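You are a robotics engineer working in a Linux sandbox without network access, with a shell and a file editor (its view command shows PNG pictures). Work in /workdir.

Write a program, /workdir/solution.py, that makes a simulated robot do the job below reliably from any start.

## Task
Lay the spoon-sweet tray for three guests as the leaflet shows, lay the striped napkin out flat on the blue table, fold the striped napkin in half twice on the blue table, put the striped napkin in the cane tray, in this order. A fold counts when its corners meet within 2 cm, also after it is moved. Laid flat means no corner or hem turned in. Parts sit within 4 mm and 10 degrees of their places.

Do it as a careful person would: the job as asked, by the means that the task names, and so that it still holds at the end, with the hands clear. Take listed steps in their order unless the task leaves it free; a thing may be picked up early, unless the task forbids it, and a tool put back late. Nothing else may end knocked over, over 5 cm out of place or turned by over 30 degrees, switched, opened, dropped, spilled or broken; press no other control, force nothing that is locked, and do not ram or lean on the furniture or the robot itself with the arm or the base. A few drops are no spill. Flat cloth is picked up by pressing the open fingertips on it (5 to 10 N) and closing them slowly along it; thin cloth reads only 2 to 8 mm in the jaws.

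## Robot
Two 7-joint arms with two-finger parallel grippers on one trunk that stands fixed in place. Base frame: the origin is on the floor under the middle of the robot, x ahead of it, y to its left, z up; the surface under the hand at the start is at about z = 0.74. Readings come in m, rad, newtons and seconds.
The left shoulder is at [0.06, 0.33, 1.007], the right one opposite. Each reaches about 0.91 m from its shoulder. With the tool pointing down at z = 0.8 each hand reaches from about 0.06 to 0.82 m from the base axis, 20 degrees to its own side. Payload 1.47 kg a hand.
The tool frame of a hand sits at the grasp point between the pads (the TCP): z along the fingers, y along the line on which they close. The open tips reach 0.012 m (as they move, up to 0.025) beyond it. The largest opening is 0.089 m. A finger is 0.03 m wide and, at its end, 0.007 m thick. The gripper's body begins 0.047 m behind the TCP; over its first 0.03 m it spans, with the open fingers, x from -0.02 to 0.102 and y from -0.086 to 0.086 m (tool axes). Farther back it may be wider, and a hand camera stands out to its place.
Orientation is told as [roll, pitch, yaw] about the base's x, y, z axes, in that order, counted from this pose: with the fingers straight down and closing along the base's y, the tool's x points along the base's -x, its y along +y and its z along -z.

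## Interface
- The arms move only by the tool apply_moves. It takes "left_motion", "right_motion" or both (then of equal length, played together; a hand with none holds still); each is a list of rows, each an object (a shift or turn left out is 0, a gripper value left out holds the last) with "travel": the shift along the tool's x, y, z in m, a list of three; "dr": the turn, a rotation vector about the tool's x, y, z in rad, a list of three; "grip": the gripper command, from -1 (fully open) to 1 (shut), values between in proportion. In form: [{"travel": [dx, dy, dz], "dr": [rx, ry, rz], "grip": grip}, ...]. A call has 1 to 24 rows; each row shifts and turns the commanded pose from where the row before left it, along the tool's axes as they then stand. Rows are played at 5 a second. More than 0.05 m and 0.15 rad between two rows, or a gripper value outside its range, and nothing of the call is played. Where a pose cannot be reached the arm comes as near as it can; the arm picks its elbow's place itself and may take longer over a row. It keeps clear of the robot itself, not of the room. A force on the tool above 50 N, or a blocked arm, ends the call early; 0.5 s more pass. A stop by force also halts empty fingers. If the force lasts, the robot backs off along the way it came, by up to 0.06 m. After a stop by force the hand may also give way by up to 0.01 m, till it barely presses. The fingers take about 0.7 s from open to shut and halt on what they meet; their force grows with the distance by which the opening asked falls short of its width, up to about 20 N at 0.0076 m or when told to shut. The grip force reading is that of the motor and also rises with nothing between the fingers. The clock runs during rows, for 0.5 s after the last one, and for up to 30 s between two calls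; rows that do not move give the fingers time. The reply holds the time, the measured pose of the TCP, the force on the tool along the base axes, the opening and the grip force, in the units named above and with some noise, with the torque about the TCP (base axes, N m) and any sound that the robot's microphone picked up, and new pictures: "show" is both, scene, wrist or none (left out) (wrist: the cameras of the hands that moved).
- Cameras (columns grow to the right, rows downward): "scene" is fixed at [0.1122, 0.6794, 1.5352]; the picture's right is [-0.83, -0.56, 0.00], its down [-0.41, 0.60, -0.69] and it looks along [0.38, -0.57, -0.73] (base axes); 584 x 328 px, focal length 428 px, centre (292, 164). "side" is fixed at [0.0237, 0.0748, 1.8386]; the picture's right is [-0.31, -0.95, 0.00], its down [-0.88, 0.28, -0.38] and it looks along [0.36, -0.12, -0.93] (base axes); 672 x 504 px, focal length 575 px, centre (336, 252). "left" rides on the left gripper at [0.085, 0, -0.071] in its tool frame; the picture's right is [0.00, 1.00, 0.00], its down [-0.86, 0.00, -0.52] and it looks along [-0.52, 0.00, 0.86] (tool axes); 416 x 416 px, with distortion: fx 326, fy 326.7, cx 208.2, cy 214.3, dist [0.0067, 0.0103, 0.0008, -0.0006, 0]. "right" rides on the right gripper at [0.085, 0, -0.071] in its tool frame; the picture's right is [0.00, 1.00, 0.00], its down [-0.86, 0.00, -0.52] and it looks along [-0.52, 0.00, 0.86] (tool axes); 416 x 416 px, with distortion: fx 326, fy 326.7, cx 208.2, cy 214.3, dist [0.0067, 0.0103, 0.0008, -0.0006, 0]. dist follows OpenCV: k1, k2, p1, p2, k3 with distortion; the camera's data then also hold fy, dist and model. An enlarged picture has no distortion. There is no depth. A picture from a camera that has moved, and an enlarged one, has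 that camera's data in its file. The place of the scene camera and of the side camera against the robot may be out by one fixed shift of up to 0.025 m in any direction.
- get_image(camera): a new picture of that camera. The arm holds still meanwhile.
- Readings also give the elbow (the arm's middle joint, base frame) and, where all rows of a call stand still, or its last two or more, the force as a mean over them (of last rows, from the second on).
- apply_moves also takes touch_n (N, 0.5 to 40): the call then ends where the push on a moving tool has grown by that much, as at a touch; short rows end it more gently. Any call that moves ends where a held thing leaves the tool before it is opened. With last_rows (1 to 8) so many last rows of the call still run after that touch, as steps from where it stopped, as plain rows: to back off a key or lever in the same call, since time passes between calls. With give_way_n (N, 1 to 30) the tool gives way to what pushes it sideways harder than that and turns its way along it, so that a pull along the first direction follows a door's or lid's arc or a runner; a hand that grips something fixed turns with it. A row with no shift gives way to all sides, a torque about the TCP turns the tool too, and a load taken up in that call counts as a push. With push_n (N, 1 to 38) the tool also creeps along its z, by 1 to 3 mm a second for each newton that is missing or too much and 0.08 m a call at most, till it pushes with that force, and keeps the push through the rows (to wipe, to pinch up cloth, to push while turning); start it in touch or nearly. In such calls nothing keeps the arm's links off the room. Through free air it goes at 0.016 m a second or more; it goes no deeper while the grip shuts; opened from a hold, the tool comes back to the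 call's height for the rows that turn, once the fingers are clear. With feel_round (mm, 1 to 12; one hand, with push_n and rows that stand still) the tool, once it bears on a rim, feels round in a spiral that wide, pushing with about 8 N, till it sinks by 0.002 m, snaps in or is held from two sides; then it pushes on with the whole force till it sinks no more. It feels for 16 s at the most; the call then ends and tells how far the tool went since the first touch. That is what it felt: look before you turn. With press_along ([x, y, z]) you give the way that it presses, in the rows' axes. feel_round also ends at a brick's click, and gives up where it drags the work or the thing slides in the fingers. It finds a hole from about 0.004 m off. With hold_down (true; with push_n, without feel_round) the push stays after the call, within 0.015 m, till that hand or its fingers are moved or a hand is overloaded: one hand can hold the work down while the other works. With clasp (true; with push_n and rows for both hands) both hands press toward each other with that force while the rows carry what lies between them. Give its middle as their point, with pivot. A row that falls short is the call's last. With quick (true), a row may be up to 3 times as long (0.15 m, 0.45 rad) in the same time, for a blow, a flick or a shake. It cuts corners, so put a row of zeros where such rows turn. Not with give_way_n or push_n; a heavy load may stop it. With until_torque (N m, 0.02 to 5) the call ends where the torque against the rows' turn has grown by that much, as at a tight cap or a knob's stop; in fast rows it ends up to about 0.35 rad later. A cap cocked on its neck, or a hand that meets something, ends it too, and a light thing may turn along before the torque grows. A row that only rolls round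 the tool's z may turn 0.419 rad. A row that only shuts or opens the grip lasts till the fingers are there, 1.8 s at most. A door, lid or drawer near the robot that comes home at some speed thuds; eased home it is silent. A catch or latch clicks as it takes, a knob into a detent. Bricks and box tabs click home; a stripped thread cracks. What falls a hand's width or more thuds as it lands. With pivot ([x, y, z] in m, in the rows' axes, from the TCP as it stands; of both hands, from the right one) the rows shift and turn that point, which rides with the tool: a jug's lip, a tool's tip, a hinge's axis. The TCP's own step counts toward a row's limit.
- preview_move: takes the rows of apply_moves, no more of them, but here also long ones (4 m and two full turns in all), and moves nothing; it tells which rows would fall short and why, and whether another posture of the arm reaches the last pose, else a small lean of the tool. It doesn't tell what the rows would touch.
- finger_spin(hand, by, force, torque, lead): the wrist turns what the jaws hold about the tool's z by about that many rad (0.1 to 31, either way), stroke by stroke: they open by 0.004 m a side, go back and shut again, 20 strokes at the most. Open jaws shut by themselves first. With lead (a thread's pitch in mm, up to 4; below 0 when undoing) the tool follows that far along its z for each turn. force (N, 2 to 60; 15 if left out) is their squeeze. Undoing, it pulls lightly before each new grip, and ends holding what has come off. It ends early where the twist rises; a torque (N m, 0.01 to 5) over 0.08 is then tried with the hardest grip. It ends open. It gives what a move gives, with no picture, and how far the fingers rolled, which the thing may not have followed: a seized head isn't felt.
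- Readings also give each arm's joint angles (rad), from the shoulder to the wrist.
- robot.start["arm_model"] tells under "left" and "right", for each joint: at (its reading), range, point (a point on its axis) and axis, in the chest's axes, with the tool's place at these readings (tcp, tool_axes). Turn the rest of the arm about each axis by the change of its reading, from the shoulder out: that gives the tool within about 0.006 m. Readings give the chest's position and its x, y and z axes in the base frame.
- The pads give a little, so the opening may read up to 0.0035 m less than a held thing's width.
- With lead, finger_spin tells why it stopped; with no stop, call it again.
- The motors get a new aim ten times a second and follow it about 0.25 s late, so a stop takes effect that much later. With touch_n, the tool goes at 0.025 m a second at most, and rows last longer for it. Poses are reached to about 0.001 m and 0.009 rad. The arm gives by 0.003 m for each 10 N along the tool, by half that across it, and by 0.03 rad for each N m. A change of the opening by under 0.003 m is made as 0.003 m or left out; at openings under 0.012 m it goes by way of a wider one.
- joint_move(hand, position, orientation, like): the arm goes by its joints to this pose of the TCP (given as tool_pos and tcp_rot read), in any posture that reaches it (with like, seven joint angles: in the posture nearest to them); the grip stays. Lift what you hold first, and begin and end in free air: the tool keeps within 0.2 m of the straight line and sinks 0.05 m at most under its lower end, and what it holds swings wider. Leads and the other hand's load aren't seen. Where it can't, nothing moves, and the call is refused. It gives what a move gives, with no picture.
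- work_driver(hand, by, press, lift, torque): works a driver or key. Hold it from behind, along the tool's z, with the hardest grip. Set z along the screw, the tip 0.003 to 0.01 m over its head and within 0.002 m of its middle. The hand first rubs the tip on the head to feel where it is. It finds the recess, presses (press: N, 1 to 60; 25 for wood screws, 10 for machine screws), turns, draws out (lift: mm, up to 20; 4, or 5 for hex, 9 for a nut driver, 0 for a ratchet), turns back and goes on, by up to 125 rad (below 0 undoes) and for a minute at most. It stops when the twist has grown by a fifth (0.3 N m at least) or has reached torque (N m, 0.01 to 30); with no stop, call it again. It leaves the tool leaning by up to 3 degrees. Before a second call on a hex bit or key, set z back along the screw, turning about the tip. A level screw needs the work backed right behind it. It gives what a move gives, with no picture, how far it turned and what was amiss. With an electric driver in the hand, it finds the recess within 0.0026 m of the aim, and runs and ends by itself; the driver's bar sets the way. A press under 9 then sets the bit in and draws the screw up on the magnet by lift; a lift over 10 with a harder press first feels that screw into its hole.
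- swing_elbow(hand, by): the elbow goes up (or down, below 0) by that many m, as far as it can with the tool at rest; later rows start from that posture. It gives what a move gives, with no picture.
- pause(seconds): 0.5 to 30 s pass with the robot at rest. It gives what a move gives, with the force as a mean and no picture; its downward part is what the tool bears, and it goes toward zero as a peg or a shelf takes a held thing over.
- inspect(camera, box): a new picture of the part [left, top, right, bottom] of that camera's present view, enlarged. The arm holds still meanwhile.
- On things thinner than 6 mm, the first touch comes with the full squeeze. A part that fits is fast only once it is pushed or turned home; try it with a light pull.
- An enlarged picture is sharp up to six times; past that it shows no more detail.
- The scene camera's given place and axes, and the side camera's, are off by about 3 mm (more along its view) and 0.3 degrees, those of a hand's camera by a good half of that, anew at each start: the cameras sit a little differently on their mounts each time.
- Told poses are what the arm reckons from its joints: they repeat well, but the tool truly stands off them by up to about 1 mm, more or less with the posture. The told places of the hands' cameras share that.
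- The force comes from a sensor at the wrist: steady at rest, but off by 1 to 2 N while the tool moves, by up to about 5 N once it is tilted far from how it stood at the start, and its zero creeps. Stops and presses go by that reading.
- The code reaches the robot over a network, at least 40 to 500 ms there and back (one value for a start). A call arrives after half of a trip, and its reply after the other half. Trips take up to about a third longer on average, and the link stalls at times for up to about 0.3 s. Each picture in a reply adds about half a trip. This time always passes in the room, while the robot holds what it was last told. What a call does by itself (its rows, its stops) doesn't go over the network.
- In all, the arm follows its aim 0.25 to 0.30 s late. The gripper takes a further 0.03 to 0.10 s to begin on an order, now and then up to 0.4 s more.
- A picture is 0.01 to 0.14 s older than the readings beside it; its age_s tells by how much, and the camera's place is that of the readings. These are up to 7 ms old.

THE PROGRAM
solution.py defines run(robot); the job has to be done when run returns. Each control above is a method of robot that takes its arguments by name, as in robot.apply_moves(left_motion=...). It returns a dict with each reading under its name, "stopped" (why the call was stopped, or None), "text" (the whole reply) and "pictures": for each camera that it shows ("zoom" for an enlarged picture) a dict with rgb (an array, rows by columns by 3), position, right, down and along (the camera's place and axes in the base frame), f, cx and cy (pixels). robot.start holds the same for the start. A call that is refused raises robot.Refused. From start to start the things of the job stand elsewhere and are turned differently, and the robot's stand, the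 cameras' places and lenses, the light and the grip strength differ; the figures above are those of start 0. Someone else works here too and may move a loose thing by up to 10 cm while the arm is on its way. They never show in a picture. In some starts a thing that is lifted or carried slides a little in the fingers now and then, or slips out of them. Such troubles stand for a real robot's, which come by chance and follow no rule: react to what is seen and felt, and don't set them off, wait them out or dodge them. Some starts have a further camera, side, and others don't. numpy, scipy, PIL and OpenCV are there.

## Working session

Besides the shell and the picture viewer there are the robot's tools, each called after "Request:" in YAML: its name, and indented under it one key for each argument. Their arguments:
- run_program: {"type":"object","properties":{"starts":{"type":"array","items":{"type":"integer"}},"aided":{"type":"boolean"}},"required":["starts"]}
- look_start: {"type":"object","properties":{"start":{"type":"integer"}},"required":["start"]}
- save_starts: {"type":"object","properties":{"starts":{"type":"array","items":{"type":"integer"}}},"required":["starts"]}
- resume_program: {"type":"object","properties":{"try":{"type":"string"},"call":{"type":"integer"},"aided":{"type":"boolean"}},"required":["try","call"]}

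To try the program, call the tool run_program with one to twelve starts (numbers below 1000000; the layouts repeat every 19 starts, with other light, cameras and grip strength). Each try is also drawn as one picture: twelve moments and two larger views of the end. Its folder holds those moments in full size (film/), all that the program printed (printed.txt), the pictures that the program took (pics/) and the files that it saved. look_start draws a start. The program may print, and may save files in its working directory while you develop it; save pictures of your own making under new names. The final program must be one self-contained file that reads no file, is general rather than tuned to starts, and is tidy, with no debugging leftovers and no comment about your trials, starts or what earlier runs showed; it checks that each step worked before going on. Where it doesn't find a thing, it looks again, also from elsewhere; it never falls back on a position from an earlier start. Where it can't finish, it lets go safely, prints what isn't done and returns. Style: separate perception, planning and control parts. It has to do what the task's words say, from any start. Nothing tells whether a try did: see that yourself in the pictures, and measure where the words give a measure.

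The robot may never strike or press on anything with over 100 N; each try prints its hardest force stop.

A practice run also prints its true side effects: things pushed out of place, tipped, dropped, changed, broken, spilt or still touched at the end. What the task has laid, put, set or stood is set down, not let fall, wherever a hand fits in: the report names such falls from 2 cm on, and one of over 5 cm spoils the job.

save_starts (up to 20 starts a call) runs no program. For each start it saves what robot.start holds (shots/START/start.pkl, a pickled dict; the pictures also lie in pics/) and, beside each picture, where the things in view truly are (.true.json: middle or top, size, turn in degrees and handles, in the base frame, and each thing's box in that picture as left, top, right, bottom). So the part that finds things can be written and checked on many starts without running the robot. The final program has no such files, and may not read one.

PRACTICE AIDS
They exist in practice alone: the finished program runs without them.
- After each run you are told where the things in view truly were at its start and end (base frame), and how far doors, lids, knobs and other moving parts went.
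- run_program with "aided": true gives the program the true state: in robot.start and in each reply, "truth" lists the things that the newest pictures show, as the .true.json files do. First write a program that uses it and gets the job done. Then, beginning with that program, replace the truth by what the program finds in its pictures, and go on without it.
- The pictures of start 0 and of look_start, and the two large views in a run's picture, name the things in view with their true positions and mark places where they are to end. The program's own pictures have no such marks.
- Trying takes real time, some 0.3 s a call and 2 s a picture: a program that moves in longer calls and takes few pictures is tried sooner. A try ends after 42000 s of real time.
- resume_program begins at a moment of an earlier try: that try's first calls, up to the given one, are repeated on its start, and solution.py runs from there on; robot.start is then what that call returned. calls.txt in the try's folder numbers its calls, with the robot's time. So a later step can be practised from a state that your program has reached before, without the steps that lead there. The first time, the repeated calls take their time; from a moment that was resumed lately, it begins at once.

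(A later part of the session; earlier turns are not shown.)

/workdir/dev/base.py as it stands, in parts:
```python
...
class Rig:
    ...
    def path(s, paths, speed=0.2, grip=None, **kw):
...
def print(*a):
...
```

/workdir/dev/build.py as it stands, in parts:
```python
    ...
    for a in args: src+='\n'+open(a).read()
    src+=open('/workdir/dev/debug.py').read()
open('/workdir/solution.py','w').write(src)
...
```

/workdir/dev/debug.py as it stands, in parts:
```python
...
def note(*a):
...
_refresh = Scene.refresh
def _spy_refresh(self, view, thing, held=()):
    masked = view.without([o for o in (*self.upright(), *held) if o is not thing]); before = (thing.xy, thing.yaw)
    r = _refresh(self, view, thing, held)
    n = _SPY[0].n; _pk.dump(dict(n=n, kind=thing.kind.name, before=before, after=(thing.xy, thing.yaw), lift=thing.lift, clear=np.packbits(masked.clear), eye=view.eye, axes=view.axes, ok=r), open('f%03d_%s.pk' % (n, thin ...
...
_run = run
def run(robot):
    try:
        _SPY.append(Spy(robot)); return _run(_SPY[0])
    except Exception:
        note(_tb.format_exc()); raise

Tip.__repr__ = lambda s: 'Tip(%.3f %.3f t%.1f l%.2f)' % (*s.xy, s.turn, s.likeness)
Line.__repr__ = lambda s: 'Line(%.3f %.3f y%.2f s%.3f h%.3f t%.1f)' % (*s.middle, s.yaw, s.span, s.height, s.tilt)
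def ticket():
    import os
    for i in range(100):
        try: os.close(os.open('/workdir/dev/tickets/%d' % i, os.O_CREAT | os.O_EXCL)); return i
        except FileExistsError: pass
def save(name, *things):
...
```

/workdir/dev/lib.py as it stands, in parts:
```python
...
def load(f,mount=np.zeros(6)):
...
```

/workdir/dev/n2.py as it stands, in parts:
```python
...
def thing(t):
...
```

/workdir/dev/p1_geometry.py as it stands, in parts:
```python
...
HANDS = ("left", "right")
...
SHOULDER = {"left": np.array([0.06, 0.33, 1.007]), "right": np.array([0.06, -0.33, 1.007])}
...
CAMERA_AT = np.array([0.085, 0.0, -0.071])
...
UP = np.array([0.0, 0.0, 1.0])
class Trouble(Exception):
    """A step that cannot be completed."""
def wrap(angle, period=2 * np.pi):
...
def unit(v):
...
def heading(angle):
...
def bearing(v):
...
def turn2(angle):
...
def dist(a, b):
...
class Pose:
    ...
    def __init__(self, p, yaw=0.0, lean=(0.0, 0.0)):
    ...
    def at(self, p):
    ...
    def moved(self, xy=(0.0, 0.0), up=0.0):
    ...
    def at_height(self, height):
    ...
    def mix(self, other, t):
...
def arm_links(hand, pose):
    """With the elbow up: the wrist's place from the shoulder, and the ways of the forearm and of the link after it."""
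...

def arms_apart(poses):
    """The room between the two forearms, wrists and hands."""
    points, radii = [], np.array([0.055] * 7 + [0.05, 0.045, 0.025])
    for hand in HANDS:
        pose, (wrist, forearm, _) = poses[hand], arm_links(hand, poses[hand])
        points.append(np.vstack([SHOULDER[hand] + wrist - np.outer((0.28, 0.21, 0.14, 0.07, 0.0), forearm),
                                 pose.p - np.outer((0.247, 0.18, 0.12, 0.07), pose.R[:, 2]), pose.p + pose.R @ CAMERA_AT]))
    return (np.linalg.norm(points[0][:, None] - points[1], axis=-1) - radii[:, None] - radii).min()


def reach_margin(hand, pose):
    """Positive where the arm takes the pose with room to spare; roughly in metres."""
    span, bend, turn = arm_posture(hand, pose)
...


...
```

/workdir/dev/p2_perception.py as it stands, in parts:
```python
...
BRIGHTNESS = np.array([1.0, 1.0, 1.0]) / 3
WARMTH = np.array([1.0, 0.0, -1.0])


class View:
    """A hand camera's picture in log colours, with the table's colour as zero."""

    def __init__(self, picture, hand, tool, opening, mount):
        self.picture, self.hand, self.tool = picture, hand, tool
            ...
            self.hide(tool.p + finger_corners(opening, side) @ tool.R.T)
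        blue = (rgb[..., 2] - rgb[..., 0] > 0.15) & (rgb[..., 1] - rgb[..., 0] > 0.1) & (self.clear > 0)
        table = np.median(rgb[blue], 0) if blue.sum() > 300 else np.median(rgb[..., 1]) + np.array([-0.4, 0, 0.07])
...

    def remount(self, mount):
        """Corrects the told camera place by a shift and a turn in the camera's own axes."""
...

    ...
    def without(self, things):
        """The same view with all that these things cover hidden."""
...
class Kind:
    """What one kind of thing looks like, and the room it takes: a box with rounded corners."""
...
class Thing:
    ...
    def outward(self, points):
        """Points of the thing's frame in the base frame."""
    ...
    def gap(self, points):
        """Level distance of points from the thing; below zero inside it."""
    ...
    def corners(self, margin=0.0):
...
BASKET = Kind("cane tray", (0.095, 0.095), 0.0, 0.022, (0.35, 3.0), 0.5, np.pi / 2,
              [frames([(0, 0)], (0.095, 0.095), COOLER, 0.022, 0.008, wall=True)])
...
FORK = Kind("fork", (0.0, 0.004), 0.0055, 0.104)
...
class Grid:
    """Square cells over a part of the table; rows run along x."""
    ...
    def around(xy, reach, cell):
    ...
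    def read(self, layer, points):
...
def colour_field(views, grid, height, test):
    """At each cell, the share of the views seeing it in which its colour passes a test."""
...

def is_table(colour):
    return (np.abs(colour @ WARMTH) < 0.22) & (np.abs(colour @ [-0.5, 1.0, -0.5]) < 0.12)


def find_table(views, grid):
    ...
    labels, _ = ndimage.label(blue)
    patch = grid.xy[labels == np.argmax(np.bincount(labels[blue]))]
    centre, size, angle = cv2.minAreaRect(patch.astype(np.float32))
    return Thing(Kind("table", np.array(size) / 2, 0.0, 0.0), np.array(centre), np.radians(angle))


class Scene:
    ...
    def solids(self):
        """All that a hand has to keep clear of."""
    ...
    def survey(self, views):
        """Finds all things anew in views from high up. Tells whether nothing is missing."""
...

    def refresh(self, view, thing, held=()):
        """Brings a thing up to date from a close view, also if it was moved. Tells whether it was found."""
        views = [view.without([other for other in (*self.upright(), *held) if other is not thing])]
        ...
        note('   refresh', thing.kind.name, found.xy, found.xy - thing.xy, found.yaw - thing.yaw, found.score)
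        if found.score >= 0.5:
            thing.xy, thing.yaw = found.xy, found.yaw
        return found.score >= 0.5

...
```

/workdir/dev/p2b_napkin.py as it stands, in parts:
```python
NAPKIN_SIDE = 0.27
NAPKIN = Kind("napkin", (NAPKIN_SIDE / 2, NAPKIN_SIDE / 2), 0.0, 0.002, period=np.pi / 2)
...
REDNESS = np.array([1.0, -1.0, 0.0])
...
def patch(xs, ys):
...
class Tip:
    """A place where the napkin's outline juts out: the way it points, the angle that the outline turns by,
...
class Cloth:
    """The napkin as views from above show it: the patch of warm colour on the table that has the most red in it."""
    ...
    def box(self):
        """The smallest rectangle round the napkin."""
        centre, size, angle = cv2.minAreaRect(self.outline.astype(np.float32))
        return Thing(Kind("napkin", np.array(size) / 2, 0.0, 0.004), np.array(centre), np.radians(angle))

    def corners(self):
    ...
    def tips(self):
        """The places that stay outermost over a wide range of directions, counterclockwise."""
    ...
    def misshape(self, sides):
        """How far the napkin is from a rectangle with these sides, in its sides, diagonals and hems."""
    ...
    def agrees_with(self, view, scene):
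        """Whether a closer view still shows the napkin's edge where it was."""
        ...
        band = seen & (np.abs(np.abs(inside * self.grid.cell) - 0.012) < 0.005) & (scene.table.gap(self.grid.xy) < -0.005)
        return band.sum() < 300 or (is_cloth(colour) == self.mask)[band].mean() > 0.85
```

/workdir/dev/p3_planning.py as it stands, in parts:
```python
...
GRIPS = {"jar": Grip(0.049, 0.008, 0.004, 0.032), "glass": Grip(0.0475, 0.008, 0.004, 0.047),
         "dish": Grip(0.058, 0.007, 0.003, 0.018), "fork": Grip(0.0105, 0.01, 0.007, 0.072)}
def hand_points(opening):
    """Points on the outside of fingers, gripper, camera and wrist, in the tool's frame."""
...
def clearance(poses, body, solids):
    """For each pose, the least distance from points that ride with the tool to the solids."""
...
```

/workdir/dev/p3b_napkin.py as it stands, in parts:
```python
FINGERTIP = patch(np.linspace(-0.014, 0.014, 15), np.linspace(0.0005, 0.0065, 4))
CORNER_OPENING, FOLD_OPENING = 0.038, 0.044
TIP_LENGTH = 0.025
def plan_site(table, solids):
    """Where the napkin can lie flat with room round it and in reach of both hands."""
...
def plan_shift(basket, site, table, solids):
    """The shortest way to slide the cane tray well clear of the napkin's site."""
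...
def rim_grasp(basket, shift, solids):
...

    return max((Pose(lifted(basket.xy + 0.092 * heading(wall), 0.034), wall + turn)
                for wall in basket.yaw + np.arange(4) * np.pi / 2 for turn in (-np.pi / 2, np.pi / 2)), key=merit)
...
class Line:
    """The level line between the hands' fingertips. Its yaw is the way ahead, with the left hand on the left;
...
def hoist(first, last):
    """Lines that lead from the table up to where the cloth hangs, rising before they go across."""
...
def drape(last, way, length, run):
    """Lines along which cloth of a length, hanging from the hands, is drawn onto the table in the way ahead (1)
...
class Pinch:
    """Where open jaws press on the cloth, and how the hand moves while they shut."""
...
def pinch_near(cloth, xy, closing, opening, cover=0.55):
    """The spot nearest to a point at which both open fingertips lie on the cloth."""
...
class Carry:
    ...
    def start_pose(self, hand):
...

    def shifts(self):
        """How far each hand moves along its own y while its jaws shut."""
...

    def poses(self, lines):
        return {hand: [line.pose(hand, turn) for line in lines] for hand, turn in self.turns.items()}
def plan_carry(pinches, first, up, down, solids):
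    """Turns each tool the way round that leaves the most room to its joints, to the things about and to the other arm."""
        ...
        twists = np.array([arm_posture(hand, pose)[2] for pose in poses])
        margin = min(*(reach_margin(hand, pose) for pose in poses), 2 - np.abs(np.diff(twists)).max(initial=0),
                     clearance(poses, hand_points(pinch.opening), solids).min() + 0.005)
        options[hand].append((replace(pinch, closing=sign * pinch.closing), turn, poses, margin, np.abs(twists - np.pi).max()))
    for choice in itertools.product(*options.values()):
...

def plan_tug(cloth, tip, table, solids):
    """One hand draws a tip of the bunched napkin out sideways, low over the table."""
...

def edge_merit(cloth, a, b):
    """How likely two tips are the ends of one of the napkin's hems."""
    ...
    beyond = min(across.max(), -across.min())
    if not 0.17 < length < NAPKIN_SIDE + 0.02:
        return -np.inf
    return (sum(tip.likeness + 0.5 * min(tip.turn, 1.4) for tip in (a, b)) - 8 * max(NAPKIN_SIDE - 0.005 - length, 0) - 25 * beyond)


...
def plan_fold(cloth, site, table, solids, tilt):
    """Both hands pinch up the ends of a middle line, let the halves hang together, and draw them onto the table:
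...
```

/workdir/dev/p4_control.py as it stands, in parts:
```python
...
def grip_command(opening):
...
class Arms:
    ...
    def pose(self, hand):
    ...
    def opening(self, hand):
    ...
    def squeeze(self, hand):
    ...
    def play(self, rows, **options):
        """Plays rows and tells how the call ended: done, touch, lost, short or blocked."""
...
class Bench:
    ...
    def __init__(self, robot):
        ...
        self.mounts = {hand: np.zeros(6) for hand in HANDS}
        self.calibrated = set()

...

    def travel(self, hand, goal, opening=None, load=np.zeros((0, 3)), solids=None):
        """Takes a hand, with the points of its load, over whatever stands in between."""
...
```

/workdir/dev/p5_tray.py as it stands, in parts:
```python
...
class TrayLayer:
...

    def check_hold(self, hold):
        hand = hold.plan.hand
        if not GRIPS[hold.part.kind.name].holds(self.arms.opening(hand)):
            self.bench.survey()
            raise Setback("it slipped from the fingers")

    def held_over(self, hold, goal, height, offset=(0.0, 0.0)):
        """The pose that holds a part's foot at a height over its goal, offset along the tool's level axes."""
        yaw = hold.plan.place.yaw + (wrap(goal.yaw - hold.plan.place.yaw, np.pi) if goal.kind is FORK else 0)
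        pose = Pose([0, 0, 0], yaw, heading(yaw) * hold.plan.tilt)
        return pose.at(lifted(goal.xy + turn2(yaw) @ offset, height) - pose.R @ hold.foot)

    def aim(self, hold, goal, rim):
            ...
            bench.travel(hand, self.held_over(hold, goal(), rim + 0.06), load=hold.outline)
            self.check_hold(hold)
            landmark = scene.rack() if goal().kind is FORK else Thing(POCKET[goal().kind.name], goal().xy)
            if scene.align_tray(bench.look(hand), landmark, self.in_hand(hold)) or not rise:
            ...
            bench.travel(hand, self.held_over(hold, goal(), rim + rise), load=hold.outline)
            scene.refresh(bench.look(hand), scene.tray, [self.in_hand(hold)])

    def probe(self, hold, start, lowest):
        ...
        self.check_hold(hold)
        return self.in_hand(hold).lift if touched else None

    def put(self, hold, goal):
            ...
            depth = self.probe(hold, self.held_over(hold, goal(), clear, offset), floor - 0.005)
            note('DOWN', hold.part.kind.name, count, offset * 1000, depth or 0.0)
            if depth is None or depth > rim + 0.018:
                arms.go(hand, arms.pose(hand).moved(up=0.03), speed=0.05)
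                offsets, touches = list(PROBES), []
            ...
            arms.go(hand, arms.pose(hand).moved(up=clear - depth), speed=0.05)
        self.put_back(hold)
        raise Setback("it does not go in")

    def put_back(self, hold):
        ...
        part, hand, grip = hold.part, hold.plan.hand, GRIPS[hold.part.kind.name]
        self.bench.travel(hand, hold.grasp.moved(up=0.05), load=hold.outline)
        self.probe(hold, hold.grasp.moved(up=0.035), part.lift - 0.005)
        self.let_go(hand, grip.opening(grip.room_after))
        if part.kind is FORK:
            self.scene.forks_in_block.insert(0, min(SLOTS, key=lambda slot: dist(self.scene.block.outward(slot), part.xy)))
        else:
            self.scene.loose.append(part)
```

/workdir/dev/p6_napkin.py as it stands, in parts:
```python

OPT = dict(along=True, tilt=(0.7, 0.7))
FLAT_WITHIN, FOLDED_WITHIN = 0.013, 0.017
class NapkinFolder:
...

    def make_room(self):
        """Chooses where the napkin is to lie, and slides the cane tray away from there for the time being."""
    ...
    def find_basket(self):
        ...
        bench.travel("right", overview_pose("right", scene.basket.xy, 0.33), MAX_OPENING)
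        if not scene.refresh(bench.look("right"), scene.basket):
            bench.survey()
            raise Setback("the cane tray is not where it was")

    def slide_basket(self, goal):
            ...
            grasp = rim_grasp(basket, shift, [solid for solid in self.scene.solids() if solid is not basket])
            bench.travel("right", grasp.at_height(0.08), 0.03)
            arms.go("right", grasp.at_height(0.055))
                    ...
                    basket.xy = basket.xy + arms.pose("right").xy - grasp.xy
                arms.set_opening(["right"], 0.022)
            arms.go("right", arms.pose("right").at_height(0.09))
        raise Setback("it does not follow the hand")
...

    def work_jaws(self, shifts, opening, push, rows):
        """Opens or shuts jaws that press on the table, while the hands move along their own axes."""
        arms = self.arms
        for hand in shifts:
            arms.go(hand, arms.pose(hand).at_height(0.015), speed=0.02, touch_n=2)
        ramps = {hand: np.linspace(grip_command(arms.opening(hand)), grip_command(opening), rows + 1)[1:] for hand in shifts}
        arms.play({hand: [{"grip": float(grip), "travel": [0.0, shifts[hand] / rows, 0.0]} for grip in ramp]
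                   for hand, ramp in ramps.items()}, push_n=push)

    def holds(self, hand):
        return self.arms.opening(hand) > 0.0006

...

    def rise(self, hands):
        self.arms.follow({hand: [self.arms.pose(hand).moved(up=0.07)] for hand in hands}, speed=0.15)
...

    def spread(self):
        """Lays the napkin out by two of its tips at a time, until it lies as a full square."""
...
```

```bash
cd /workdir && python3 - <<'E'
import re
def sub(f,a,b,n=1):
    s=open(f).read(); assert a in s,(f,a); open(f,'w').write(s.replace(a,b,n))
def between(f,a,b,new):
    s=open(f).read(); i=s.index(a); j=s.index(b,i) if b else len(s); open(f,'w').write(s[:i]+new+s[j:])
between('dev/p1_geometry.py','def arms_apart','def reach_margin','''def arms_apart(poses):
    """The room between the two arms, from the shoulders to the hands' cameras."""
    points, radii = [], np.array([0.115, 0.1, 0.09] + [0.055] * 7 + [0.05, 0.045, 0.025])
    for hand in HANDS:
        pose, (wrist, forearm, _) = poses[hand], arm_links(hand, poses[hand])
        points.append(np.vstack([SHOULDER[hand] + np.outer((0.0, 0.33, 0.66), wrist - 0.28 * forearm),
                                 SHOULDER[hand] + wrist - np.outer((0.28, 0.21, 0.14, 0.07, 0.0), forearm),
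                                 pose.p - np.outer((0.247, 0.18, 0.12, 0.07), pose.R[:, 2]), pose.p + pose.R @ CAMERA_AT]))
    return (np.linalg.norm(points[0][:, None] - points[1], axis=-1) - radii[:, None] - radii).min()


''')
sub('dev/p2_perception.py','def __init__(self, picture, hand, tool, opening, mount):','def __init__(self, picture, hand, tool, opening, mount, tint=(-0.27, 0.0, 0.03)):')
between('dev/p2_perception.py','        blue = (rgb[..., 2]','    def remount','''        teal = rgb[..., 1] - rgb[..., 0]
        blue = (teal > 0.08) & (rgb[..., 2] - rgb[..., 0] > -0.08) & (self.clear > 0)
        if blue.sum() > 2000:
            table = np.median(rgb[blue & (teal > np.percentile(teal[blue], 75) - 0.08)], 0)
        else:
            table = np.median(rgb[..., 1]) + np.array(tint)
        self.colour, self.tint = (rgb - table).astype(np.float32), table - table[1]

''')
sub('dev/p2_perception.py','''with the table's colour as zero."""''','''with the table's colour as zero.
    `tint` stands in for that colour where the picture shows too little of the table."""''')
sub('dev/p2_perception.py','tint=(-0.27, 0.0, 0.03)):','tint=TABLE_TINT):')
sub('dev/p2_perception.py','WARMTH = np.array([1.0, 0.0, -1.0])\n','WARMTH = np.array([1.0, 0.0, -1.0])\nTABLE_TINT = np.array([-0.27, 0.0, 0.03])\n')
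sub('dev/p2_perception.py','+ np.array(tint)','+ tint')
between('dev/p4_control.py','        self.calibrated = set()','    def travel','''        self.tints = {hand: TABLE_TINT for hand in HANDS}
        self.calibrated = set()

    def look(self, hand):
        arms = self.arms
        view = View(arms.picture(hand), hand, arms.pose(hand), arms.opening(hand), self.mounts[hand], self.tints[hand])
        self.tints[hand] = view.tint
        return view

''')
sub('dev/p2b_napkin.py','[band].mean() > 0.85','[band].mean() > (0.85 if self.share > 0.9 else 0.72)')

f='dev/p3b_napkin.py'
sub(f,'CORNER_OPENING, FOLD_OPENING = 0.038, 0.044','CORNER_OPENING, FOLD_OPENING, STOW_OPENING = 0.038, 0.044, 0.06')
sub(f,'''        margin = min(*(reach_margin(hand, pose) for pose in poses), 2 - np.abs(np.diff(twists)).max(initial=0),
                     clearance(poses, hand_points(pinch.opening), solids).min() + 0.005)
''','''        swept = poses[:1] + [a.mix(b, t) for a, b in zip(poses, poses[1:]) for t in np.arange(1, 0, -0.03 / max(dist(a.p, b.p), 0.03))]
        margin = min(*(reach_margin(hand, pose) for pose in poses), 2 - np.abs(np.diff(twists)).max(initial=0),
                     clearance(swept, hand_points(pinch.opening), solids).min() + 0.005)
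''')
between(f,'def plan_tug','def edge_merit','''def plan_tug(cloth, tip, site, solids):
    """One hand draws a tip of the napkin across its site, low over the table."""
    across = turn2(np.pi / 2) @ tip.outward
    pinch, carries = Pinch(pinch_near(cloth, tip.xy, across, CORNER_OPENING, 0.3), across, CORNER_OPENING, np.zeros(2)), []
    first = Line(pinch.xy, bearing(tip.outward), 0.0)
    for swing, radius in itertools.product((1.1, 1.4, 0.7, 1.8, 0.0, -0.7, -1.4), (0.14, 0.1)):
        end = site.xy + radius * heading(first.yaw + swing)
        down = [Line(end, first.yaw + 0.6 * swing, 0.0, height) for height in (0.025, 0.006)]
        carries.append(plan_carry({"right": pinch}, first, [replace(first, height=0.025)], down, solids))
        if carries[-1].margin > 0.008:
            break
    return max(carries, key=lambda carry: carry.margin)


def plan_spreading(cloth, left, right, site, solids):
    """Both hands take two tips, let the napkin hang from them, and draw it onto its site."""
    chord = Line.between(left.xy, right.xy)
    way = -np.sign((cloth.centre - chord.middle) @ heading(chord.yaw))
    inward, hanging = -way * heading(chord.yaw), NAPKIN_SIDE - CORNER_OPENING - 0.005
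    pinches = {hand: Pinch(pinch_near(cloth, tip.xy, inward, CORNER_OPENING), inward, CORNER_OPENING, inward * CORNER_OPENING / 2)
               for hand, tip in zip(HANDS, (left, right))}
    first, carries = Line.between(*(pinches[hand].xy + pinches[hand].shift for hand in HANDS)), []
    for run, aside in ((0.04, 0.0), (0.02, 0.0), (0.0, 0.0), (0.0, 0.025)):
        last = Line(site.outward((way * (hanging - NAPKIN_SIDE / 2), aside)), first.yaw + wrap(site.yaw - first.yaw), first.span, 0.004)
        down = drape(last, way, hanging, run)
        widest = [replace(line, span=NAPKIN_SIDE + 0.006) for line in down]
        carries.append(plan_carry(pinches, first, hoist(first, down[0]), widest, solids))
        if carries[-1].margin > 0.008:
            break
    return max(carries, key=lambda carry: carry.margin)


''')
sub(f,'if not 0.17 < length < NAPKIN_SIDE + 0.02:','if length < 0.12:')
sub(f,'- 8 * max(NAPKIN_SIDE - 0.005 - length, 0) - 25 * beyond)','- 25 * beyond\n            - 6 * max(NAPKIN_SIDE - 0.005 - length, 0) - 30 * max(length - NAPKIN_SIDE - 0.012, 0))')
open(f,'a').write('''

def plan_stowing(cloth, spine, basket, solids):
    """One hand ploughs up the middle of the last fold's spine, which lies in a known way from the napkin's middle,
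    and draws the napkin into the cane tray."""
    box = cloth.box()
    yaw = spine + wrap(box.yaw - spine, np.pi / 2)
    ahead, hanging, carries = heading(yaw), NAPKIN_SIDE / 2 + 0.003 - STOW_OPENING, []
    hem = (cloth.outline - box.xy) @ np.array([ahead, heading(yaw + np.pi / 2)]).T
    edge = box.xy + hem[np.abs(hem[:, 1]) < 0.015, 0].max() * ahead
    pinch = Pinch(edge + (0.003 - STOW_OPENING / 2) * ahead, -ahead, STOW_OPENING, -ahead * STOW_OPENING / 2)
    first = Line(pinch.xy + pinch.shift, yaw, 0.0)
    for turn in sorted(wrap(basket.yaw - yaw, np.pi / 2) + np.arange(-2, 3) * np.pi / 2, key=abs):
        last = Line(basket.xy + (hanging - NAPKIN_SIDE / 4 + 0.008) * heading(yaw + turn), yaw + turn, 0.0, 0.01)
        down = drape(last, 1, hanging + 0.005, 0.02)
        up = [replace(first, height=0.05), replace(first, height=0.14), replace(down[0], height=0.14)]
        carries.append(plan_carry({"right": pinch}, first, up, down, solids))
    return max(carries, key=lambda carry: min(carry.margin, 0.01))
''')
E
cat > dev/t8.py <<'E'
import sys; sys.path.insert(0,'/workdir/dev')
from t6 import *
for n in map(int,sys.argv[1:]) if sys.argv[1:] else range(19):
    S=scene(n); others=[t for t in S.solids() if t is not S.basket]; site=plan_site(S.table,others); sh=plan_shift(S.basket,site,S.table,others); S.basket.xy=S.basket.xy+sh
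    c=Sq(site,(.135,.135)); T=c.tips(); out={}; t0=time.time()
    for l,r in itertools.permutations(T,2):
        y=wrap(Line.between(l.xy,r.xy).yaw-site.yaw)
        if dist(l.xy,r.xy)<0.3 and abs(y)<2.1:
            m=site.inward((l.xy+r.xy)/2); k='far' if m[0]>.1 else 'near' if m[0]<-.1 else 'L' if m[1]>0 else 'R'; out[k]=max(out.get(k,-999),round(1000*plan_spreading(c,l,r,site,S.solids()).margin))
    t1=time.time(); f1=plan_fold(c,site,S.table,S.solids(),0.5); w=np.sign(f1.down[-1].tilt); c2=Sq(Thing(NAPKIN,f1.down[-1].middle+w*0.0455*heading(f1.down[-1].yaw),f1.down[-1].yaw),(.0675,.135)); f2=plan_fold(c2,site,S.table,S.solids(),0.5)
    w=np.sign(f2.down[-1].tilt); c3=Sq(Thing(NAPKIN,f2.down[-1].middle+w*0.0455*heading(f2.down[-1].yaw),f2.down[-1].yaw),(.0675,.0675)); st=plan_stowing(c3,f2.down[-1].yaw+np.pi*(w>0),S.basket,others)
    print(n,site.xy,'%.2f'%site.yaw,*['%s %d'%x for x in sorted(out.items())],'| f1 %.0f y%.1f>%.1f t%.1f'%(f1.margin*1000,wrap(f1.up[0].yaw-site.yaw),wrap(f1.down[-1].yaw-site.yaw),f1.down[-1].tilt),'f2 %.0f y%.1f>%.1f t%.1f'%(f2.margin*1000,wrap(f2.up[0].yaw-site.yaw),wrap(f2.down[-1].yaw-site.yaw),f2.down[-1].tilt),'stow %.0f'%(st.margin*1000),'%.1f %.1f'%(t1-t0,time.time()-t1),flush=True)
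E
OMP_NUM_THREADS=1 python3 dev/t8.py 0 1 2 3 4 5 6 7 8 9 > /tmp/a.txt & OMP_NUM_THREADS=1 python3 dev/t8.py 10 11 12 13 14 15 16 17 18 > /tmp/b.txt; wait; cat /tmp/a.txt /tmp/b.txt
```

```text
0 [ 0.448 -0.24 ] 0.50 L 15 R -85 far 26 near 21 | f1 11 y-0.0>0.5 t-0.5 f2 13 y-1.1>-0.6 t-0.3 stow 28 1.2 4.6
1 [ 0.496 -0.144] -0.00 L 18 R 18 far 10 near 19 | f1 11 y1.6>1.6 t0.5 f2 10 y-0.0>-0.0 t-0.3 stow 42 0.8 3.1
2 [ 0.468 -0.188] 0.15 L 15 R 1 far 9 near 18 | f1 11 y-0.0>0.7 t0.5 f2 13 y-0.8>-0.1 t-0.3 stow 35 0.9 5.9
3 [ 0.488 -0.072] 0.15 L 28 R 10 far 34 near 21 | f1 11 y-1.6>-1.6 t0.5 f2 13 y0.0>0.0 t-0.5 stow 38 0.7 0.3
4 [ 0.496 -0.156] -0.00 L 15 R 16 far 18 near 19 | f1 9 y1.6>1.3 t0.5 f2 12 y-0.3>-0.0 t-0.3 stow 45 0.7 3.9
5 [ 0.448 -0.24 ] 0.50 L 15 R -85 far 28 near 21 | f1 11 y-0.0>0.5 t-0.5 f2 13 y-1.1>-0.6 t-0.5 stow 28 1.1 1.8
6 [ 0.524 -0.204] 0.25 L 19 R -53 far 19 near 21 | f1 10 y0.0>0.8 t0.5 f2 4 y-0.8>-0.3 t-0.3 stow 44 0.9 7.8
7 [ 0.52 -0.14] 0.20 L 12 R -8 far 22 near 19 | f1 10 y0.0>0.8 t0.5 f2 10 y-0.8>-0.3 t-0.3 stow 43 0.9 4.4
8 [ 0.496 -0.1  ] -0.00 L 14 R 22 far 18 near 20 | f1 12 y1.6>1.6 t0.5 f2 13 y-0.0>0.2 t-0.5 stow 29 0.8 0.3
9 [ 0.428 -0.272] 0.55 L -22 R -113 far 8 near 21 | f1 11 y0.0>0.3 t-0.5 f2 8 y-1.3>-0.6 t-0.3 stow 24 1.4 4.2
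10 [ 0.448 -0.24 ] 0.50 L 15 R -85 far 28 near 21 | f1 11 y-0.0>0.5 t-0.5 f2 13 y-1.1>-0.6 t-0.5 stow 28 1.1 1.7
11 [ 0.416 -0.292] 0.50 L -30 R -121 far 15 near 20 | f1 11 y-0.0>0.2 t-0.5 f2 9 y-1.3>-0.6 t-0.3 stow 23 1.6 4.6
12 [ 0.48  -0.156] 0.30 L 15 R -11 far 13 near 21 | f1 11 y-1.6>-1.8 t0.5 f2 12 y-0.2>-0.5 t-0.3 stow 30 0.9 4.0
13 [ 0.404 -0.308] 0.50 L -40 R -131 far -2 near 19 | f1 4 y-0.0>0.2 t-0.5 f2 7 y-1.3>-0.6 t-0.3 stow 21 1.4 10.4
14 [ 0.488 -0.112] 0.25 L 21 R -1 far 21 near 21 | f1 11 y0.0>1.0 t0.5 f2 13 y-0.6>-0.3 t-0.5 stow 22 1.1 2.2
15 [ 0.54  -0.292] 0.65 L 16 R -191 far 18 near 21 | f1 11 y-0.0>0.5 t-0.5 f2 1 y-1.1>-0.8 t0.3 stow 29 1.3 7.5
16 [ 0.48 -0.16] 0.30 L 15 R -11 far 19 near 20 | f1 9 y-1.6>-1.8 t0.5 f2 12 y-0.2>-0.5 t-0.3 stow 38 0.9 4.2
17 [ 0.444 -0.248] 0.50 L 8 R -91 far 21 near 21 | f1 11 y-0.0>0.5 t-0.5 f2 13 y-1.1>-0.6 t-0.5 stow 27 1.2 1.7
18 [ 0.496 -0.316] 0.60 L 16 R -184 far 13 near 20 | f1 5 y0.0>0.5 t0.3 f2 -2 y-1.1>-0.8 t0.3 stow 24 1.2 9.2
```

```bash
cd /workdir && python3 - <<'E'
def sub(f,a,b,n=1):
    s=open(f).read(); assert a in s,(f,a); open(f,'w').write(s.replace(a,b,n))
def between(f,a,b,new):
    s=open(f).read(); i=s.index(a); j=s.index(b,i) if b else len(s); open(f,'w').write(s[:i]+new+s[j:])
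f='dev/p6_napkin.py'
between(f,'OPT = dict','    def make_room','''OPT = dict(tilt=0.5, tug=False, apart=0.0, rounds=22)
SHAPES = NAPKIN_SIDE * np.array([(1, 1), (1, 0.5), (0.5, 0.5)])
SHAPE_TOLERANCES = (0.012, 0.015, 0.014)


class NapkinFolder:
    """Spreads the napkin, folds it twice and lays it in the cane tray."""

    def __init__(self, bench):
        self.bench, self.arms, self.scene = bench, bench.arms, bench.scene
        self.site = self.basket_home = self.spine = None
        self.last_held = []

    def tidy_away(self):
        self.make_room()
        try:
            self.fold_and_stow()
        finally:
            persist("the cane tray is not back in its place", self.slide_basket, self.basket_home)

    def fold_and_stow(self):
        """Goes on from each shape that looks right, and back to spreading from any other."""
        folds = 0
        for _ in range(OPT['rounds']):
            cloth = self.view()
            try:
                if cloth.misshape(SHAPES[folds]) > SHAPE_TOLERANCES[folds]:
                    folds = 0
                    self.spread(cloth)
                elif folds < 2:
                    self.fold(cloth)
                    folds += 1
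                else:
                    return self.stow(cloth)
            except Setback as setback:
                note('SETBACK', setback)
                continue
        raise Trouble("the napkin is not " + ("laid flat and folded", "folded twice", "in the cane tray")[folds])

''')
sub(f,'''            bench.travel("right", grasp.at_height(0.08), 0.03)''','''            bench.travel("right", grasp.at_height(0.08), 0.022)''')
sub(f,'arms.set_opening(["right"], 0.022)\n','arms.set_opening(["right"], 0.016)\n')
sub('dev/p3b_napkin.py','heading(wall), 0.034)','heading(wall), 0.037)')
between(f,'    def work_jaws','    def holds','''    def work_jaws(self, shifts, opening, push, rows):
        """Opens or shuts jaws that press on the table, while the hands shift over it."""
        arms = self.arms
        for hand in shifts:
            arms.go(hand, arms.pose(hand).at_height(0.015), speed=0.02, touch_n=2)
        ramps = {hand: np.linspace(grip_command(arms.opening(hand)), grip_command(opening), rows + 1)[1:] for hand in shifts}
        steps = {hand: [*(shift @ arms.pose(hand).R[:2, :2] / rows).tolist(), 0.0] for hand, shift in shifts.items()}
        arms.play({hand: [{"grip": float(grip), "travel": steps[hand]} for grip in ramp] for hand, ramp in ramps.items()},
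                  push_n=push)

''')
between(f,'    def holds','    def rise','''    def pinch_up(self, cloth, carry, push=6, thickness=0.0006):
        """Pinches the cloth where a carry begins, if it still lies as it was seen."""
        arms, hands = self.arms, list(carry.pinches)[::-1]
        for hand in hands:
            pose = carry.start_pose(hand)
            self.bench.travel(hand, pose.at_height(0.13 if reach_margin(hand, pose) > 0.02 else 0.075), carry.pinches[hand].opening)
        if cloth and not cloth.agrees_with(self.bench.look(hands[0]), self.scene):
            raise Setback("it was moved")
        arms.follow({hand: [carry.start_pose(hand).at_height(0.042)] for hand in hands}, speed=0.12)
        self.work_jaws({hand: pinch.shift for hand, pinch in carry.pinches.items()}, 0.0, push, 8)
        for _ in range(3):
            unshut = [hand for hand in hands if arms.squeeze(hand) < 10]
            if unshut:
                arms.set_opening(unshut, 0.0, rows=3, push_n=push)
        note('PINCH', {hand: arms.opening(hand) for hand in hands}, carry.margin)
        if min(arms.opening(hand) for hand in hands) < thickness:
            self.smooth_out(carry)
            raise Setback("the jaws missed it")

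    def smooth_out(self, carry, apart=0.0):
        """Undoes the pinches on the table, so that the cloth between the fingers lies flat again."""
        poses = {hand: self.arms.pose(hand) for hand in carry.pinches}
        middle = np.mean([pose.xy for pose in poses.values()], 0)
        shifts = {hand: apart * unit(pose.xy - middle) - turn2(pose.yaw - carry.start_pose(hand).yaw) @ carry.pinches[hand].shift
                  for hand, pose in poses.items()}
        self.work_jaws(shifts, next(iter(carry.pinches.values())).opening, 3, 6)
        self.rise(shifts)

''')
between(f,'    def spread(self)',None,'''    def spread(self, cloth):
        """Lays the napkin out by two of its tips, or else draws it to where both hands reach it."""
        carry = None if OPT['tug'] else self.choose_spreading(cloth)
        OPT['tug'] = False
        if carry:
            self.pinch_up(cloth, carry)
            self.last_held = [carry.down[-1].end(hand) for hand in HANDS]
            self.trace(carry, carry.up, 0.18)
            span = self.stretch(carry)
            self.trace(carry, [replace(line, span=span) for line in carry.down])
            self.smooth_out(carry, OPT['apart'])
        else:
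            tip = max(cloth.tips(), key=lambda tip: min(tip.turn, 1.0) - 8 * dist(tip.xy, (0.2, 0.0)))
            carry = plan_tug(cloth, tip, self.site, self.scene.solids())
            note('TUG', tip, carry.down[-1], carry.margin)
            self.pinch_up(cloth, carry)
            self.last_held = []
            self.trace(carry, carry.up + carry.down, 0.12)
            self.smooth_out(carry)
        self.scene.napkin = self.site.xy

    def choose_spreading(self, cloth):
        """The carry by the likeliest hem that both hands reach, rather not the one that was held last."""
        def merit(pair):
            again = sum(any(dist(tip.xy, spot) < 0.07 for spot in self.last_held) for tip in pair)
            return edge_merit(cloth, *pair) - 0.3 * again

        pairs = [pair for pair in itertools.permutations(cloth.tips(), 2) if merit(pair) > -0.5
                 and abs(wrap(Line.between(pair[0].xy, pair[1].xy).yaw - self.site.yaw)) < 2.1]
        for left, right in sorted(pairs, key=merit, reverse=True):
            carry = plan_spreading(cloth, left, right, self.site, self.scene.solids())
            note('EDGE', left, right, merit((left, right)), carry.margin)
            if carry.margin > -0.002:
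                return carry

    def fold(self, cloth):
        arms, carry = self.arms, plan_fold(cloth, self.site, self.scene.table, self.scene.solids(), OPT['tilt'])
        if not carry:
            self.spread(cloth)
            raise Setback("it lies out of reach")
        note('FOLD', carry.up[0], carry.down[-1], carry.margin)
        self.pinch_up(cloth, carry, 7)
        self.trace(carry, carry.up + carry.down, 0.12)
        arms.set_opening(HANDS, 0.014, rows=3)
        arms.follow({hand: [pose.at(pose.p - 0.035 * pose.R[:, 2]), pose.at(pose.p - 0.05 * pose.R[:, 2] + 0.06 * UP)]
                     for hand, pose in zip(HANDS, map(arms.pose, HANDS))}, speed=0.1)
        self.spine = bearing(carry.down[-1].middle - carry.down[0].middle)
        self.scene.napkin, self.last_held = self.site.xy, []

    def stow(self, cloth):
        scene = self.scene

        def planned():
            return plan_stowing(cloth, self.spine, scene.basket, [solid for solid in scene.solids() if solid is not scene.basket])

        self.find_basket()
        carry = planned()
        note('STOW', carry.down[-1], carry.margin)
        self.pinch_up(cloth, carry, 8, 0.003)
        self.trace(carry, carry.up, 0.1)
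        before = scene.basket.xy
        hanging = Thing(Kind("napkin", (0.03, 0.07), 0.0, 0.1), carry.up[-1].middle, carry.up[-1].yaw, 0.04)
        if scene.refresh(self.bench.look("right"), scene.basket, [hanging]) and dist(before, scene.basket.xy) > 0.01:
            carry = planned()
            self.trace(carry, carry.up[-1:], 0.1)
        self.trace(carry, carry.down, 0.1)
        self.smooth_out(carry)
        stripes = stripes_in(self.find_basket(), scene)
        note('SNAP stowed', self.arms.robot.n, stripes and (stripes.kind.half, scene.basket.inward(stripes.xy)))
        if not lies_stowed(stripes, scene.basket):
            self.fetch(stripes)
            raise Setback("it does not lie folded in the cane tray")

    def fetch(self, stripes):
        """Takes the napkin back to its site, if it lies on the cane tray."""
        if stripes:
            carry = plan_fetching(stripes, self.scene.basket, self.site, self.scene.solids())
            self.pinch_up(None, carry, 8)
            self.trace(carry, carry.up + carry.down)
            self.smooth_out(carry)
''')
sub(f,'''        if not scene.refresh(bench.look("right"), scene.basket):
            bench.survey()
            raise Setback("the cane tray is not where it was")
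''','''        view = bench.look("right")
        if not scene.refresh(view, scene.basket):
            bench.survey()
            raise Setback("the cane tray is not where it was")
        return view
''')
open('dev/p2b_napkin.py','a').write('''

def stripes_in(view, scene):
    """The smallest rectangle round the napkin's stripes near the cane tray, or None if none lie in that tray."""
    grid = Grid.around(scene.basket.xy, 0.16, 0.001)
    view = view.without([solid for solid in scene.solids() if solid is not scene.basket])
    red = grid.xy[ndimage.binary_opening(colour_field([view], grid, 0.01, lambda colour: colour @ REDNESS > 1.0) > 0.5, iterations=2)]
    if (scene.basket.gap(red) < -0.01).sum() > 200:
        return box_round(red)


def lies_stowed(stripes, basket):
    return (stripes is not None and basket.gap(stripes.corners()).max() < 0.0
            and 0.045 < min(stripes.kind.half) and abs(max(stripes.kind.half) - NAPKIN_SIDE / 4) < 0.011)
''')
sub('dev/p2b_napkin.py','''        """The smallest rectangle round the napkin."""
        centre, size, angle = cv2.minAreaRect(self.outline.astype(np.float32))
        return Thing(Kind("napkin", np.array(size) / 2, 0.0, 0.004), np.array(centre), np.radians(angle))
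''','''        return box_round(self.outline)
''')
sub('dev/p2_perception.py','''    patch = grid.xy[labels == np.argmax(np.bincount(labels[blue]))]
    centre, size, angle = cv2.minAreaRect(patch.astype(np.float32))
    return Thing(Kind("table", np.array(size) / 2, 0.0, 0.0), np.array(centre), np.radians(angle))
''','''    return box_round(grid.xy[labels == np.argmax(np.bincount(labels[blue]))])
''')
sub('dev/p2_perception.py','''def is_table(colour):''','''def box_round(points):
    """The smallest rectangle round points of the table."""
    centre, size, angle = cv2.minAreaRect(points.astype(np.float32))
    return Thing(Kind("box", np.array(size) / 2, 0.0, 0.0), np.array(centre), np.radians(angle))


def is_table(colour):''')
f='dev/p3b_napkin.py'
between(f,'    def shifts(self)','    def poses','')
open(f,'a').write('''

def plan_fetching(stripes, basket, site, solids):
    """One hand lifts the napkin out of the cane tray by any part, and draws it onto its site."""
    xy = basket.outward(np.clip(basket.inward(stripes.xy), -0.04, 0.04))
    first = Line(xy, bearing(site.xy - xy), 0.0)
    down = drape(Line(site.xy + 0.08 * heading(first.yaw), first.yaw, 0.0, 0.006), 1, 0.18, 0.0)
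    pinch = Pinch(xy, heading(basket.yaw), FOLD_OPENING, np.zeros(2))
    return plan_carry({"right": pinch}, first, [replace(first, height=0.25)], down, [solid for solid in solids if solid is not basket])
''')

f='dev/p5_tray.py'
between(f,'    def check_hold','    def held_over','''    def check_hold(self, hold):
        """Gives up a part that has left the jaws, and sets one back that has slid far in them."""
        hand = hold.plan.hand
        if not GRIPS[hold.part.kind.name].holds(self.arms.opening(hand)):
            self.arms.rest()
            if self.arms.squeeze(hand) > 4:
                self.put_back(hold)
            self.bench.survey()
            raise Setback("it slipped in the fingers")

''')
sub(f,'''        self.check_hold(hold)
        return self.in_hand(hold).lift if touched else None''','''        return self.in_hand(hold).lift if touched else None''')
sub(f,'''depth or 0.0)
''','''depth or 0.0)
            self.check_hold(hold)
''')
sub(f,'''        self.put_back(hold)
        raise Setback("it does not go in")''','''        self.put_back(hold)
        self.bench.survey()
        raise Setback("it does not go in")''')
between(f,'        self.bench.travel(hand, hold.grasp.moved(up=0.05)','        if part.kind is FORK:','''        self.arms.go(hand, self.arms.pose(hand).moved(up=0.04), speed=0.08)
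        self.bench.travel(hand, hold.grasp.moved(up=0.06), load=hold.outline + (0, 0, 0.04))
        self.probe(hold, hold.grasp.moved(up=0.035), part.lift - 0.005)
        self.let_go(hand, grip.opening(grip.room_after))
''')
sub(f,'''        else:
            self.scene.loose.append(part)
''','')
sub(f,'''            scene.refresh(bench.look(hand), scene.tray, [self.in_hand(hold)])''','''            scene.refresh(bench.look(hand), scene.tray, [self.in_hand(hold)], least_shift=0.008)''')
f='dev/p2_perception.py'
sub(f,'''    def refresh(self, view, thing, held=()):
        """Brings a thing up to date from a close view, also if it was moved. Tells whether it was found."""''','''    def refresh(self, view, thing, held=(), least_shift=0.0):
        """Brings a thing up to date from a close view, also if it was moved. Tells whether it was found.
        From a view that is too poor for fine work, shifts under `least_shift` are not believed."""''')
sub(f,'''        if found.score >= 0.5:
            thing.xy''','''        if found.score >= 0.5 and dist(found.xy, thing.xy) >= least_shift:
            thing.xy''')
sub('dev/p6_napkin.py','''        if scene.refresh(self.bench.look("right"), scene.basket, [hanging]) and dist(before, scene.basket.xy) > 0.01:''','''        scene.refresh(self.bench.look("right"), scene.basket, [hanging], least_shift=0.012)
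        if dist(before, scene.basket.xy) > 0:''')
sub('dev/debug.py','def _spy_refresh(self, view, thing, held=()):','def _spy_refresh(self, view, thing, held=(), **kw):')
sub('dev/debug.py','r = _refresh(self, view, thing, held)','r = _refresh(self, view, thing, held, **kw)')
open('dev/p9_run.py','w').write('''

def run(robot):
    bench = Bench(robot)
    try:
        bench.survey()
        TrayLayer(bench).lay()
        NapkinFolder(bench).tidy_away()
    except Trouble as trouble:
        print("Not done:", trouble)
    for hand in HANDS:
        bench.park(hand)
''')
open('dev/xg.py','w').write('''
VS = [dict(tug=False, apart=0.004), dict(tug=True, apart=0.0), dict(tug=False, apart=0.0), dict(tug=True, apart=0.004)]
def run(robot):
    V = ticket(); OPT.update(VS[V % len(VS)], rounds=14); note('VARIANT', OPT)
    B = Bench(robot); B.survey()
    try: TrayLayer(B).lay()
    except Trouble as t: note('TROUBLE', t)
    note('TRAY DONE', robot.n); robot.tag = 'cloth'
    try: NapkinFolder(B).tidy_away(); note('ALL DONE')
    except Trouble as t: note('TROUBLE', t)
    for hand in HANDS: B.park(hand)
''')
E
cat > /tmp/e.py <<'E'
import sys; sys.path.insert(0,'/workdir/dev')
from t6 import *
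S=scene(5)
for d in ('027','028','029','030'):
    f=sorted(glob.glob(f'/workdir/runs/{d}_start157/c*.pkl'))[-1]; v=load(f); S.basket=Thing(BASKET,np.array([0.556,-0.555]),0.373); S.refresh(v,S.basket); s=stripes_in(v,S); print(d,s.kind.half,S.basket.gap(s.corners()).max(),lies_stowed(s,S.basket))
v=load('/workdir/runs/029_start157/c013.pkl')
for d in sorted(glob.glob('/workdir/runs/026*')):
    S0=scene_of(d); n=int(d[-3:]); S=scene(n%19); others=[t for t in S.solids() if t is not S.basket]; site=plan_site(S.table,others); S.basket.xy=S.basket.xy+plan_shift(S.basket,site,S.table,others)
    a=[int(l.split()[2]) for l in open(d+'/log.txt') if l.startswith('SNAP view')][0]; v=load(f'{d}/c{a:03d}.pkl'); t=[t for t in v.truth if t['name']=='striped napkin'][0]; S0.basket=None
    c=Cloth([v],Grid.around(t['centre'][:2],0.28,0.001),S0); N=NapkinFolder.__new__(NapkinFolder); N.site,N.scene,N.last_held=site,S,[]
    Tip.__repr__=lambda s:'%d(%.0f)'%min(((i,1000*dist(s.xy,p[:2])) for i,p in enumerate(t['own_corners'])),key=lambda x:x[1])
    print(n); N.choose_spreading(c)
    tip = max(c.tips(), key=lambda tip: min(tip.turn, 1.0) - 8 * dist(tip.xy, (0.2, 0.0))); k=plan_tug(c,tip,site,S.solids()); print('  tug',tip,tip.xy,k.down[-1],'%.3f'%k.margin)
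E
OMP_NUM_THREADS=1 python3 /tmp/e.py | cut -c1-150
```

```text
   refresh cane tray [ 0.5565 -0.5544] [0.0005 0.0006] -0.005321559179513491 0.84375
027 [0.0313 0.0689] -0.024388375987503055 False
   refresh cane tray [ 0.5574 -0.5542] [0.0014 0.0008] -0.0028484503330741817 0.9895833333333334
028 [0.0596 0.0603] -0.022809557293635388 True
   refresh cane tray [ 0.5564 -0.5544] [0.0004 0.0006] -0.004854248755426338 0.8333333333333334
029 [0.0545 0.0683] -0.02322298902009806 True
   refresh cane tray [ 0.5555 -0.5547] [-0.0005  0.0003] 0.00047651999857994953 0.7916666666666666
030 [0.0969 0.0541] 0.06388947946207021 False
150
EDGE 3(1) 2(40) 1.1399750724771538 -0.013804010914148929
EDGE 0(3) 3(36) 0.9214413421171872 -0.025849618110931796
EDGE 0(3) 3(1) 0.8086784945725287 -0.0049796051841922845
EDGE 3(36) 2(40) 0.6274867885509307 -0.009764502951998238
EDGE 0(3) 2(40) 0.481593270140506 0.024365993526535696
  tug 0(3) [ 0.324 -0.086] Line(0.306 -0.270 y2.86 s0.000 h0.006 t0.0) 0.012
151
EDGE 3(15) 2(42) 1.422055991536009 -0.03356125452524006
EDGE 3(26) 2(42) 1.135727302926409 -0.034971176574687846
EDGE 0(3) 3(15) 1.0987344344393153 -0.05233213366444186
EDGE 0(3) 3(26) 0.7013502574473118 -0.051746951826996415
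EDGE 0(3) 2(42) 0.30657765131488385 0.020146301028647673
  tug 0(3) [ 0.481 -0.142] Line(0.364 -0.363 y3.04 s0.000 h0.006 t0.0) 0.020
152
EDGE 3(1) 0(1) 0.9398707564233792 -0.03361009940257367
EDGE 0(1) 3(1) 0.939870756423379 -0.0432534568301159
EDGE 3(37) 0(1) 0.6196956888205465 -0.04396258921584856
EDGE 0(1) 3(37) 0.6196956888205463 -0.034724112932415646
EDGE 0(1) 1(100) 0.4199878763211793 -0.023528260224319156
EDGE 3(37) 2(53) 0.37624899612436546 -0.0415291151905625
EDGE 3(1) 2(53) 0.021289625318984484 -0.023040099738171692
EDGE 1(100) 2(53) -0.17642687662672818 -0.06712993900700359
EDGE 2(53) 1(100) -0.1764268766267283 -0.04738083257873682
EDGE 0(1) 2(53) -0.4651035954411937 0.020638391315951576
  tug 0(1) [ 0.356 -0.155] Line(0.335 -0.322 y3.33 s0.000 h0.006 t0.0) 0.019
153
EDGE 3(28) 2(37) 0.8189117536816299 0.0016161661247986272
  tug 0(3) [ 0.459 -0.071] Line(0.377 -0.217 y3.25 s0.000 h0.006 t0.0) 0.021
154
EDGE 3(6) 0(2) 1.1568358772655052 -0.06271906134074112
EDGE 0(2) 3(6) 1.156835877265505 -0.007659053179724359
EDGE 3(6) 2(35) 0.8829896693513772 -0.029077282848628982
EDGE 3(27) 2(35) 0.7272313222394948 -0.03535693879629409
EDGE 1(100) 2(35) 0.5083811621626011 -0.04111078985732053
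EDGE 0(2) 3(27) 0.4904986883604381 -0.0010363013981006947
  tug 0(2) [ 0.523 -0.038] Line(0.328 -0.188 y2.70 s0.000 h0.006 t0.0) 0.020
155
EDGE 3(37) 2(44) 1.2913231348537721 0.013974548580051005
  tug 0(5) [ 0.451 -0.098] Line(0.362 -0.132 y3.15 s0.000 h0.006 t0.0) 0.023
156
EDGE 3(4) 2(53) 1.3265684695160163 0.0008885204573088057
  tug 0(5) [ 0.469 -0.139] Line(0.371 -0.220 y3.17 s0.000 h0.006 t0.0) 0.021
157
EDGE 3(4) 2(41) 1.7107805340777558 -0.024762472388116193
EDGE 3(4) 0(2) 1.3121660257194958 -0.04521986791385249
EDGE 0(2) 3(4) 1.3121660257194958 -0.0016750523240361137
  tug 0(2) [ 0.347 -0.007] Line(0.327 -0.310 y3.23 s0.000 h0.006 t0.0) 0.019
```

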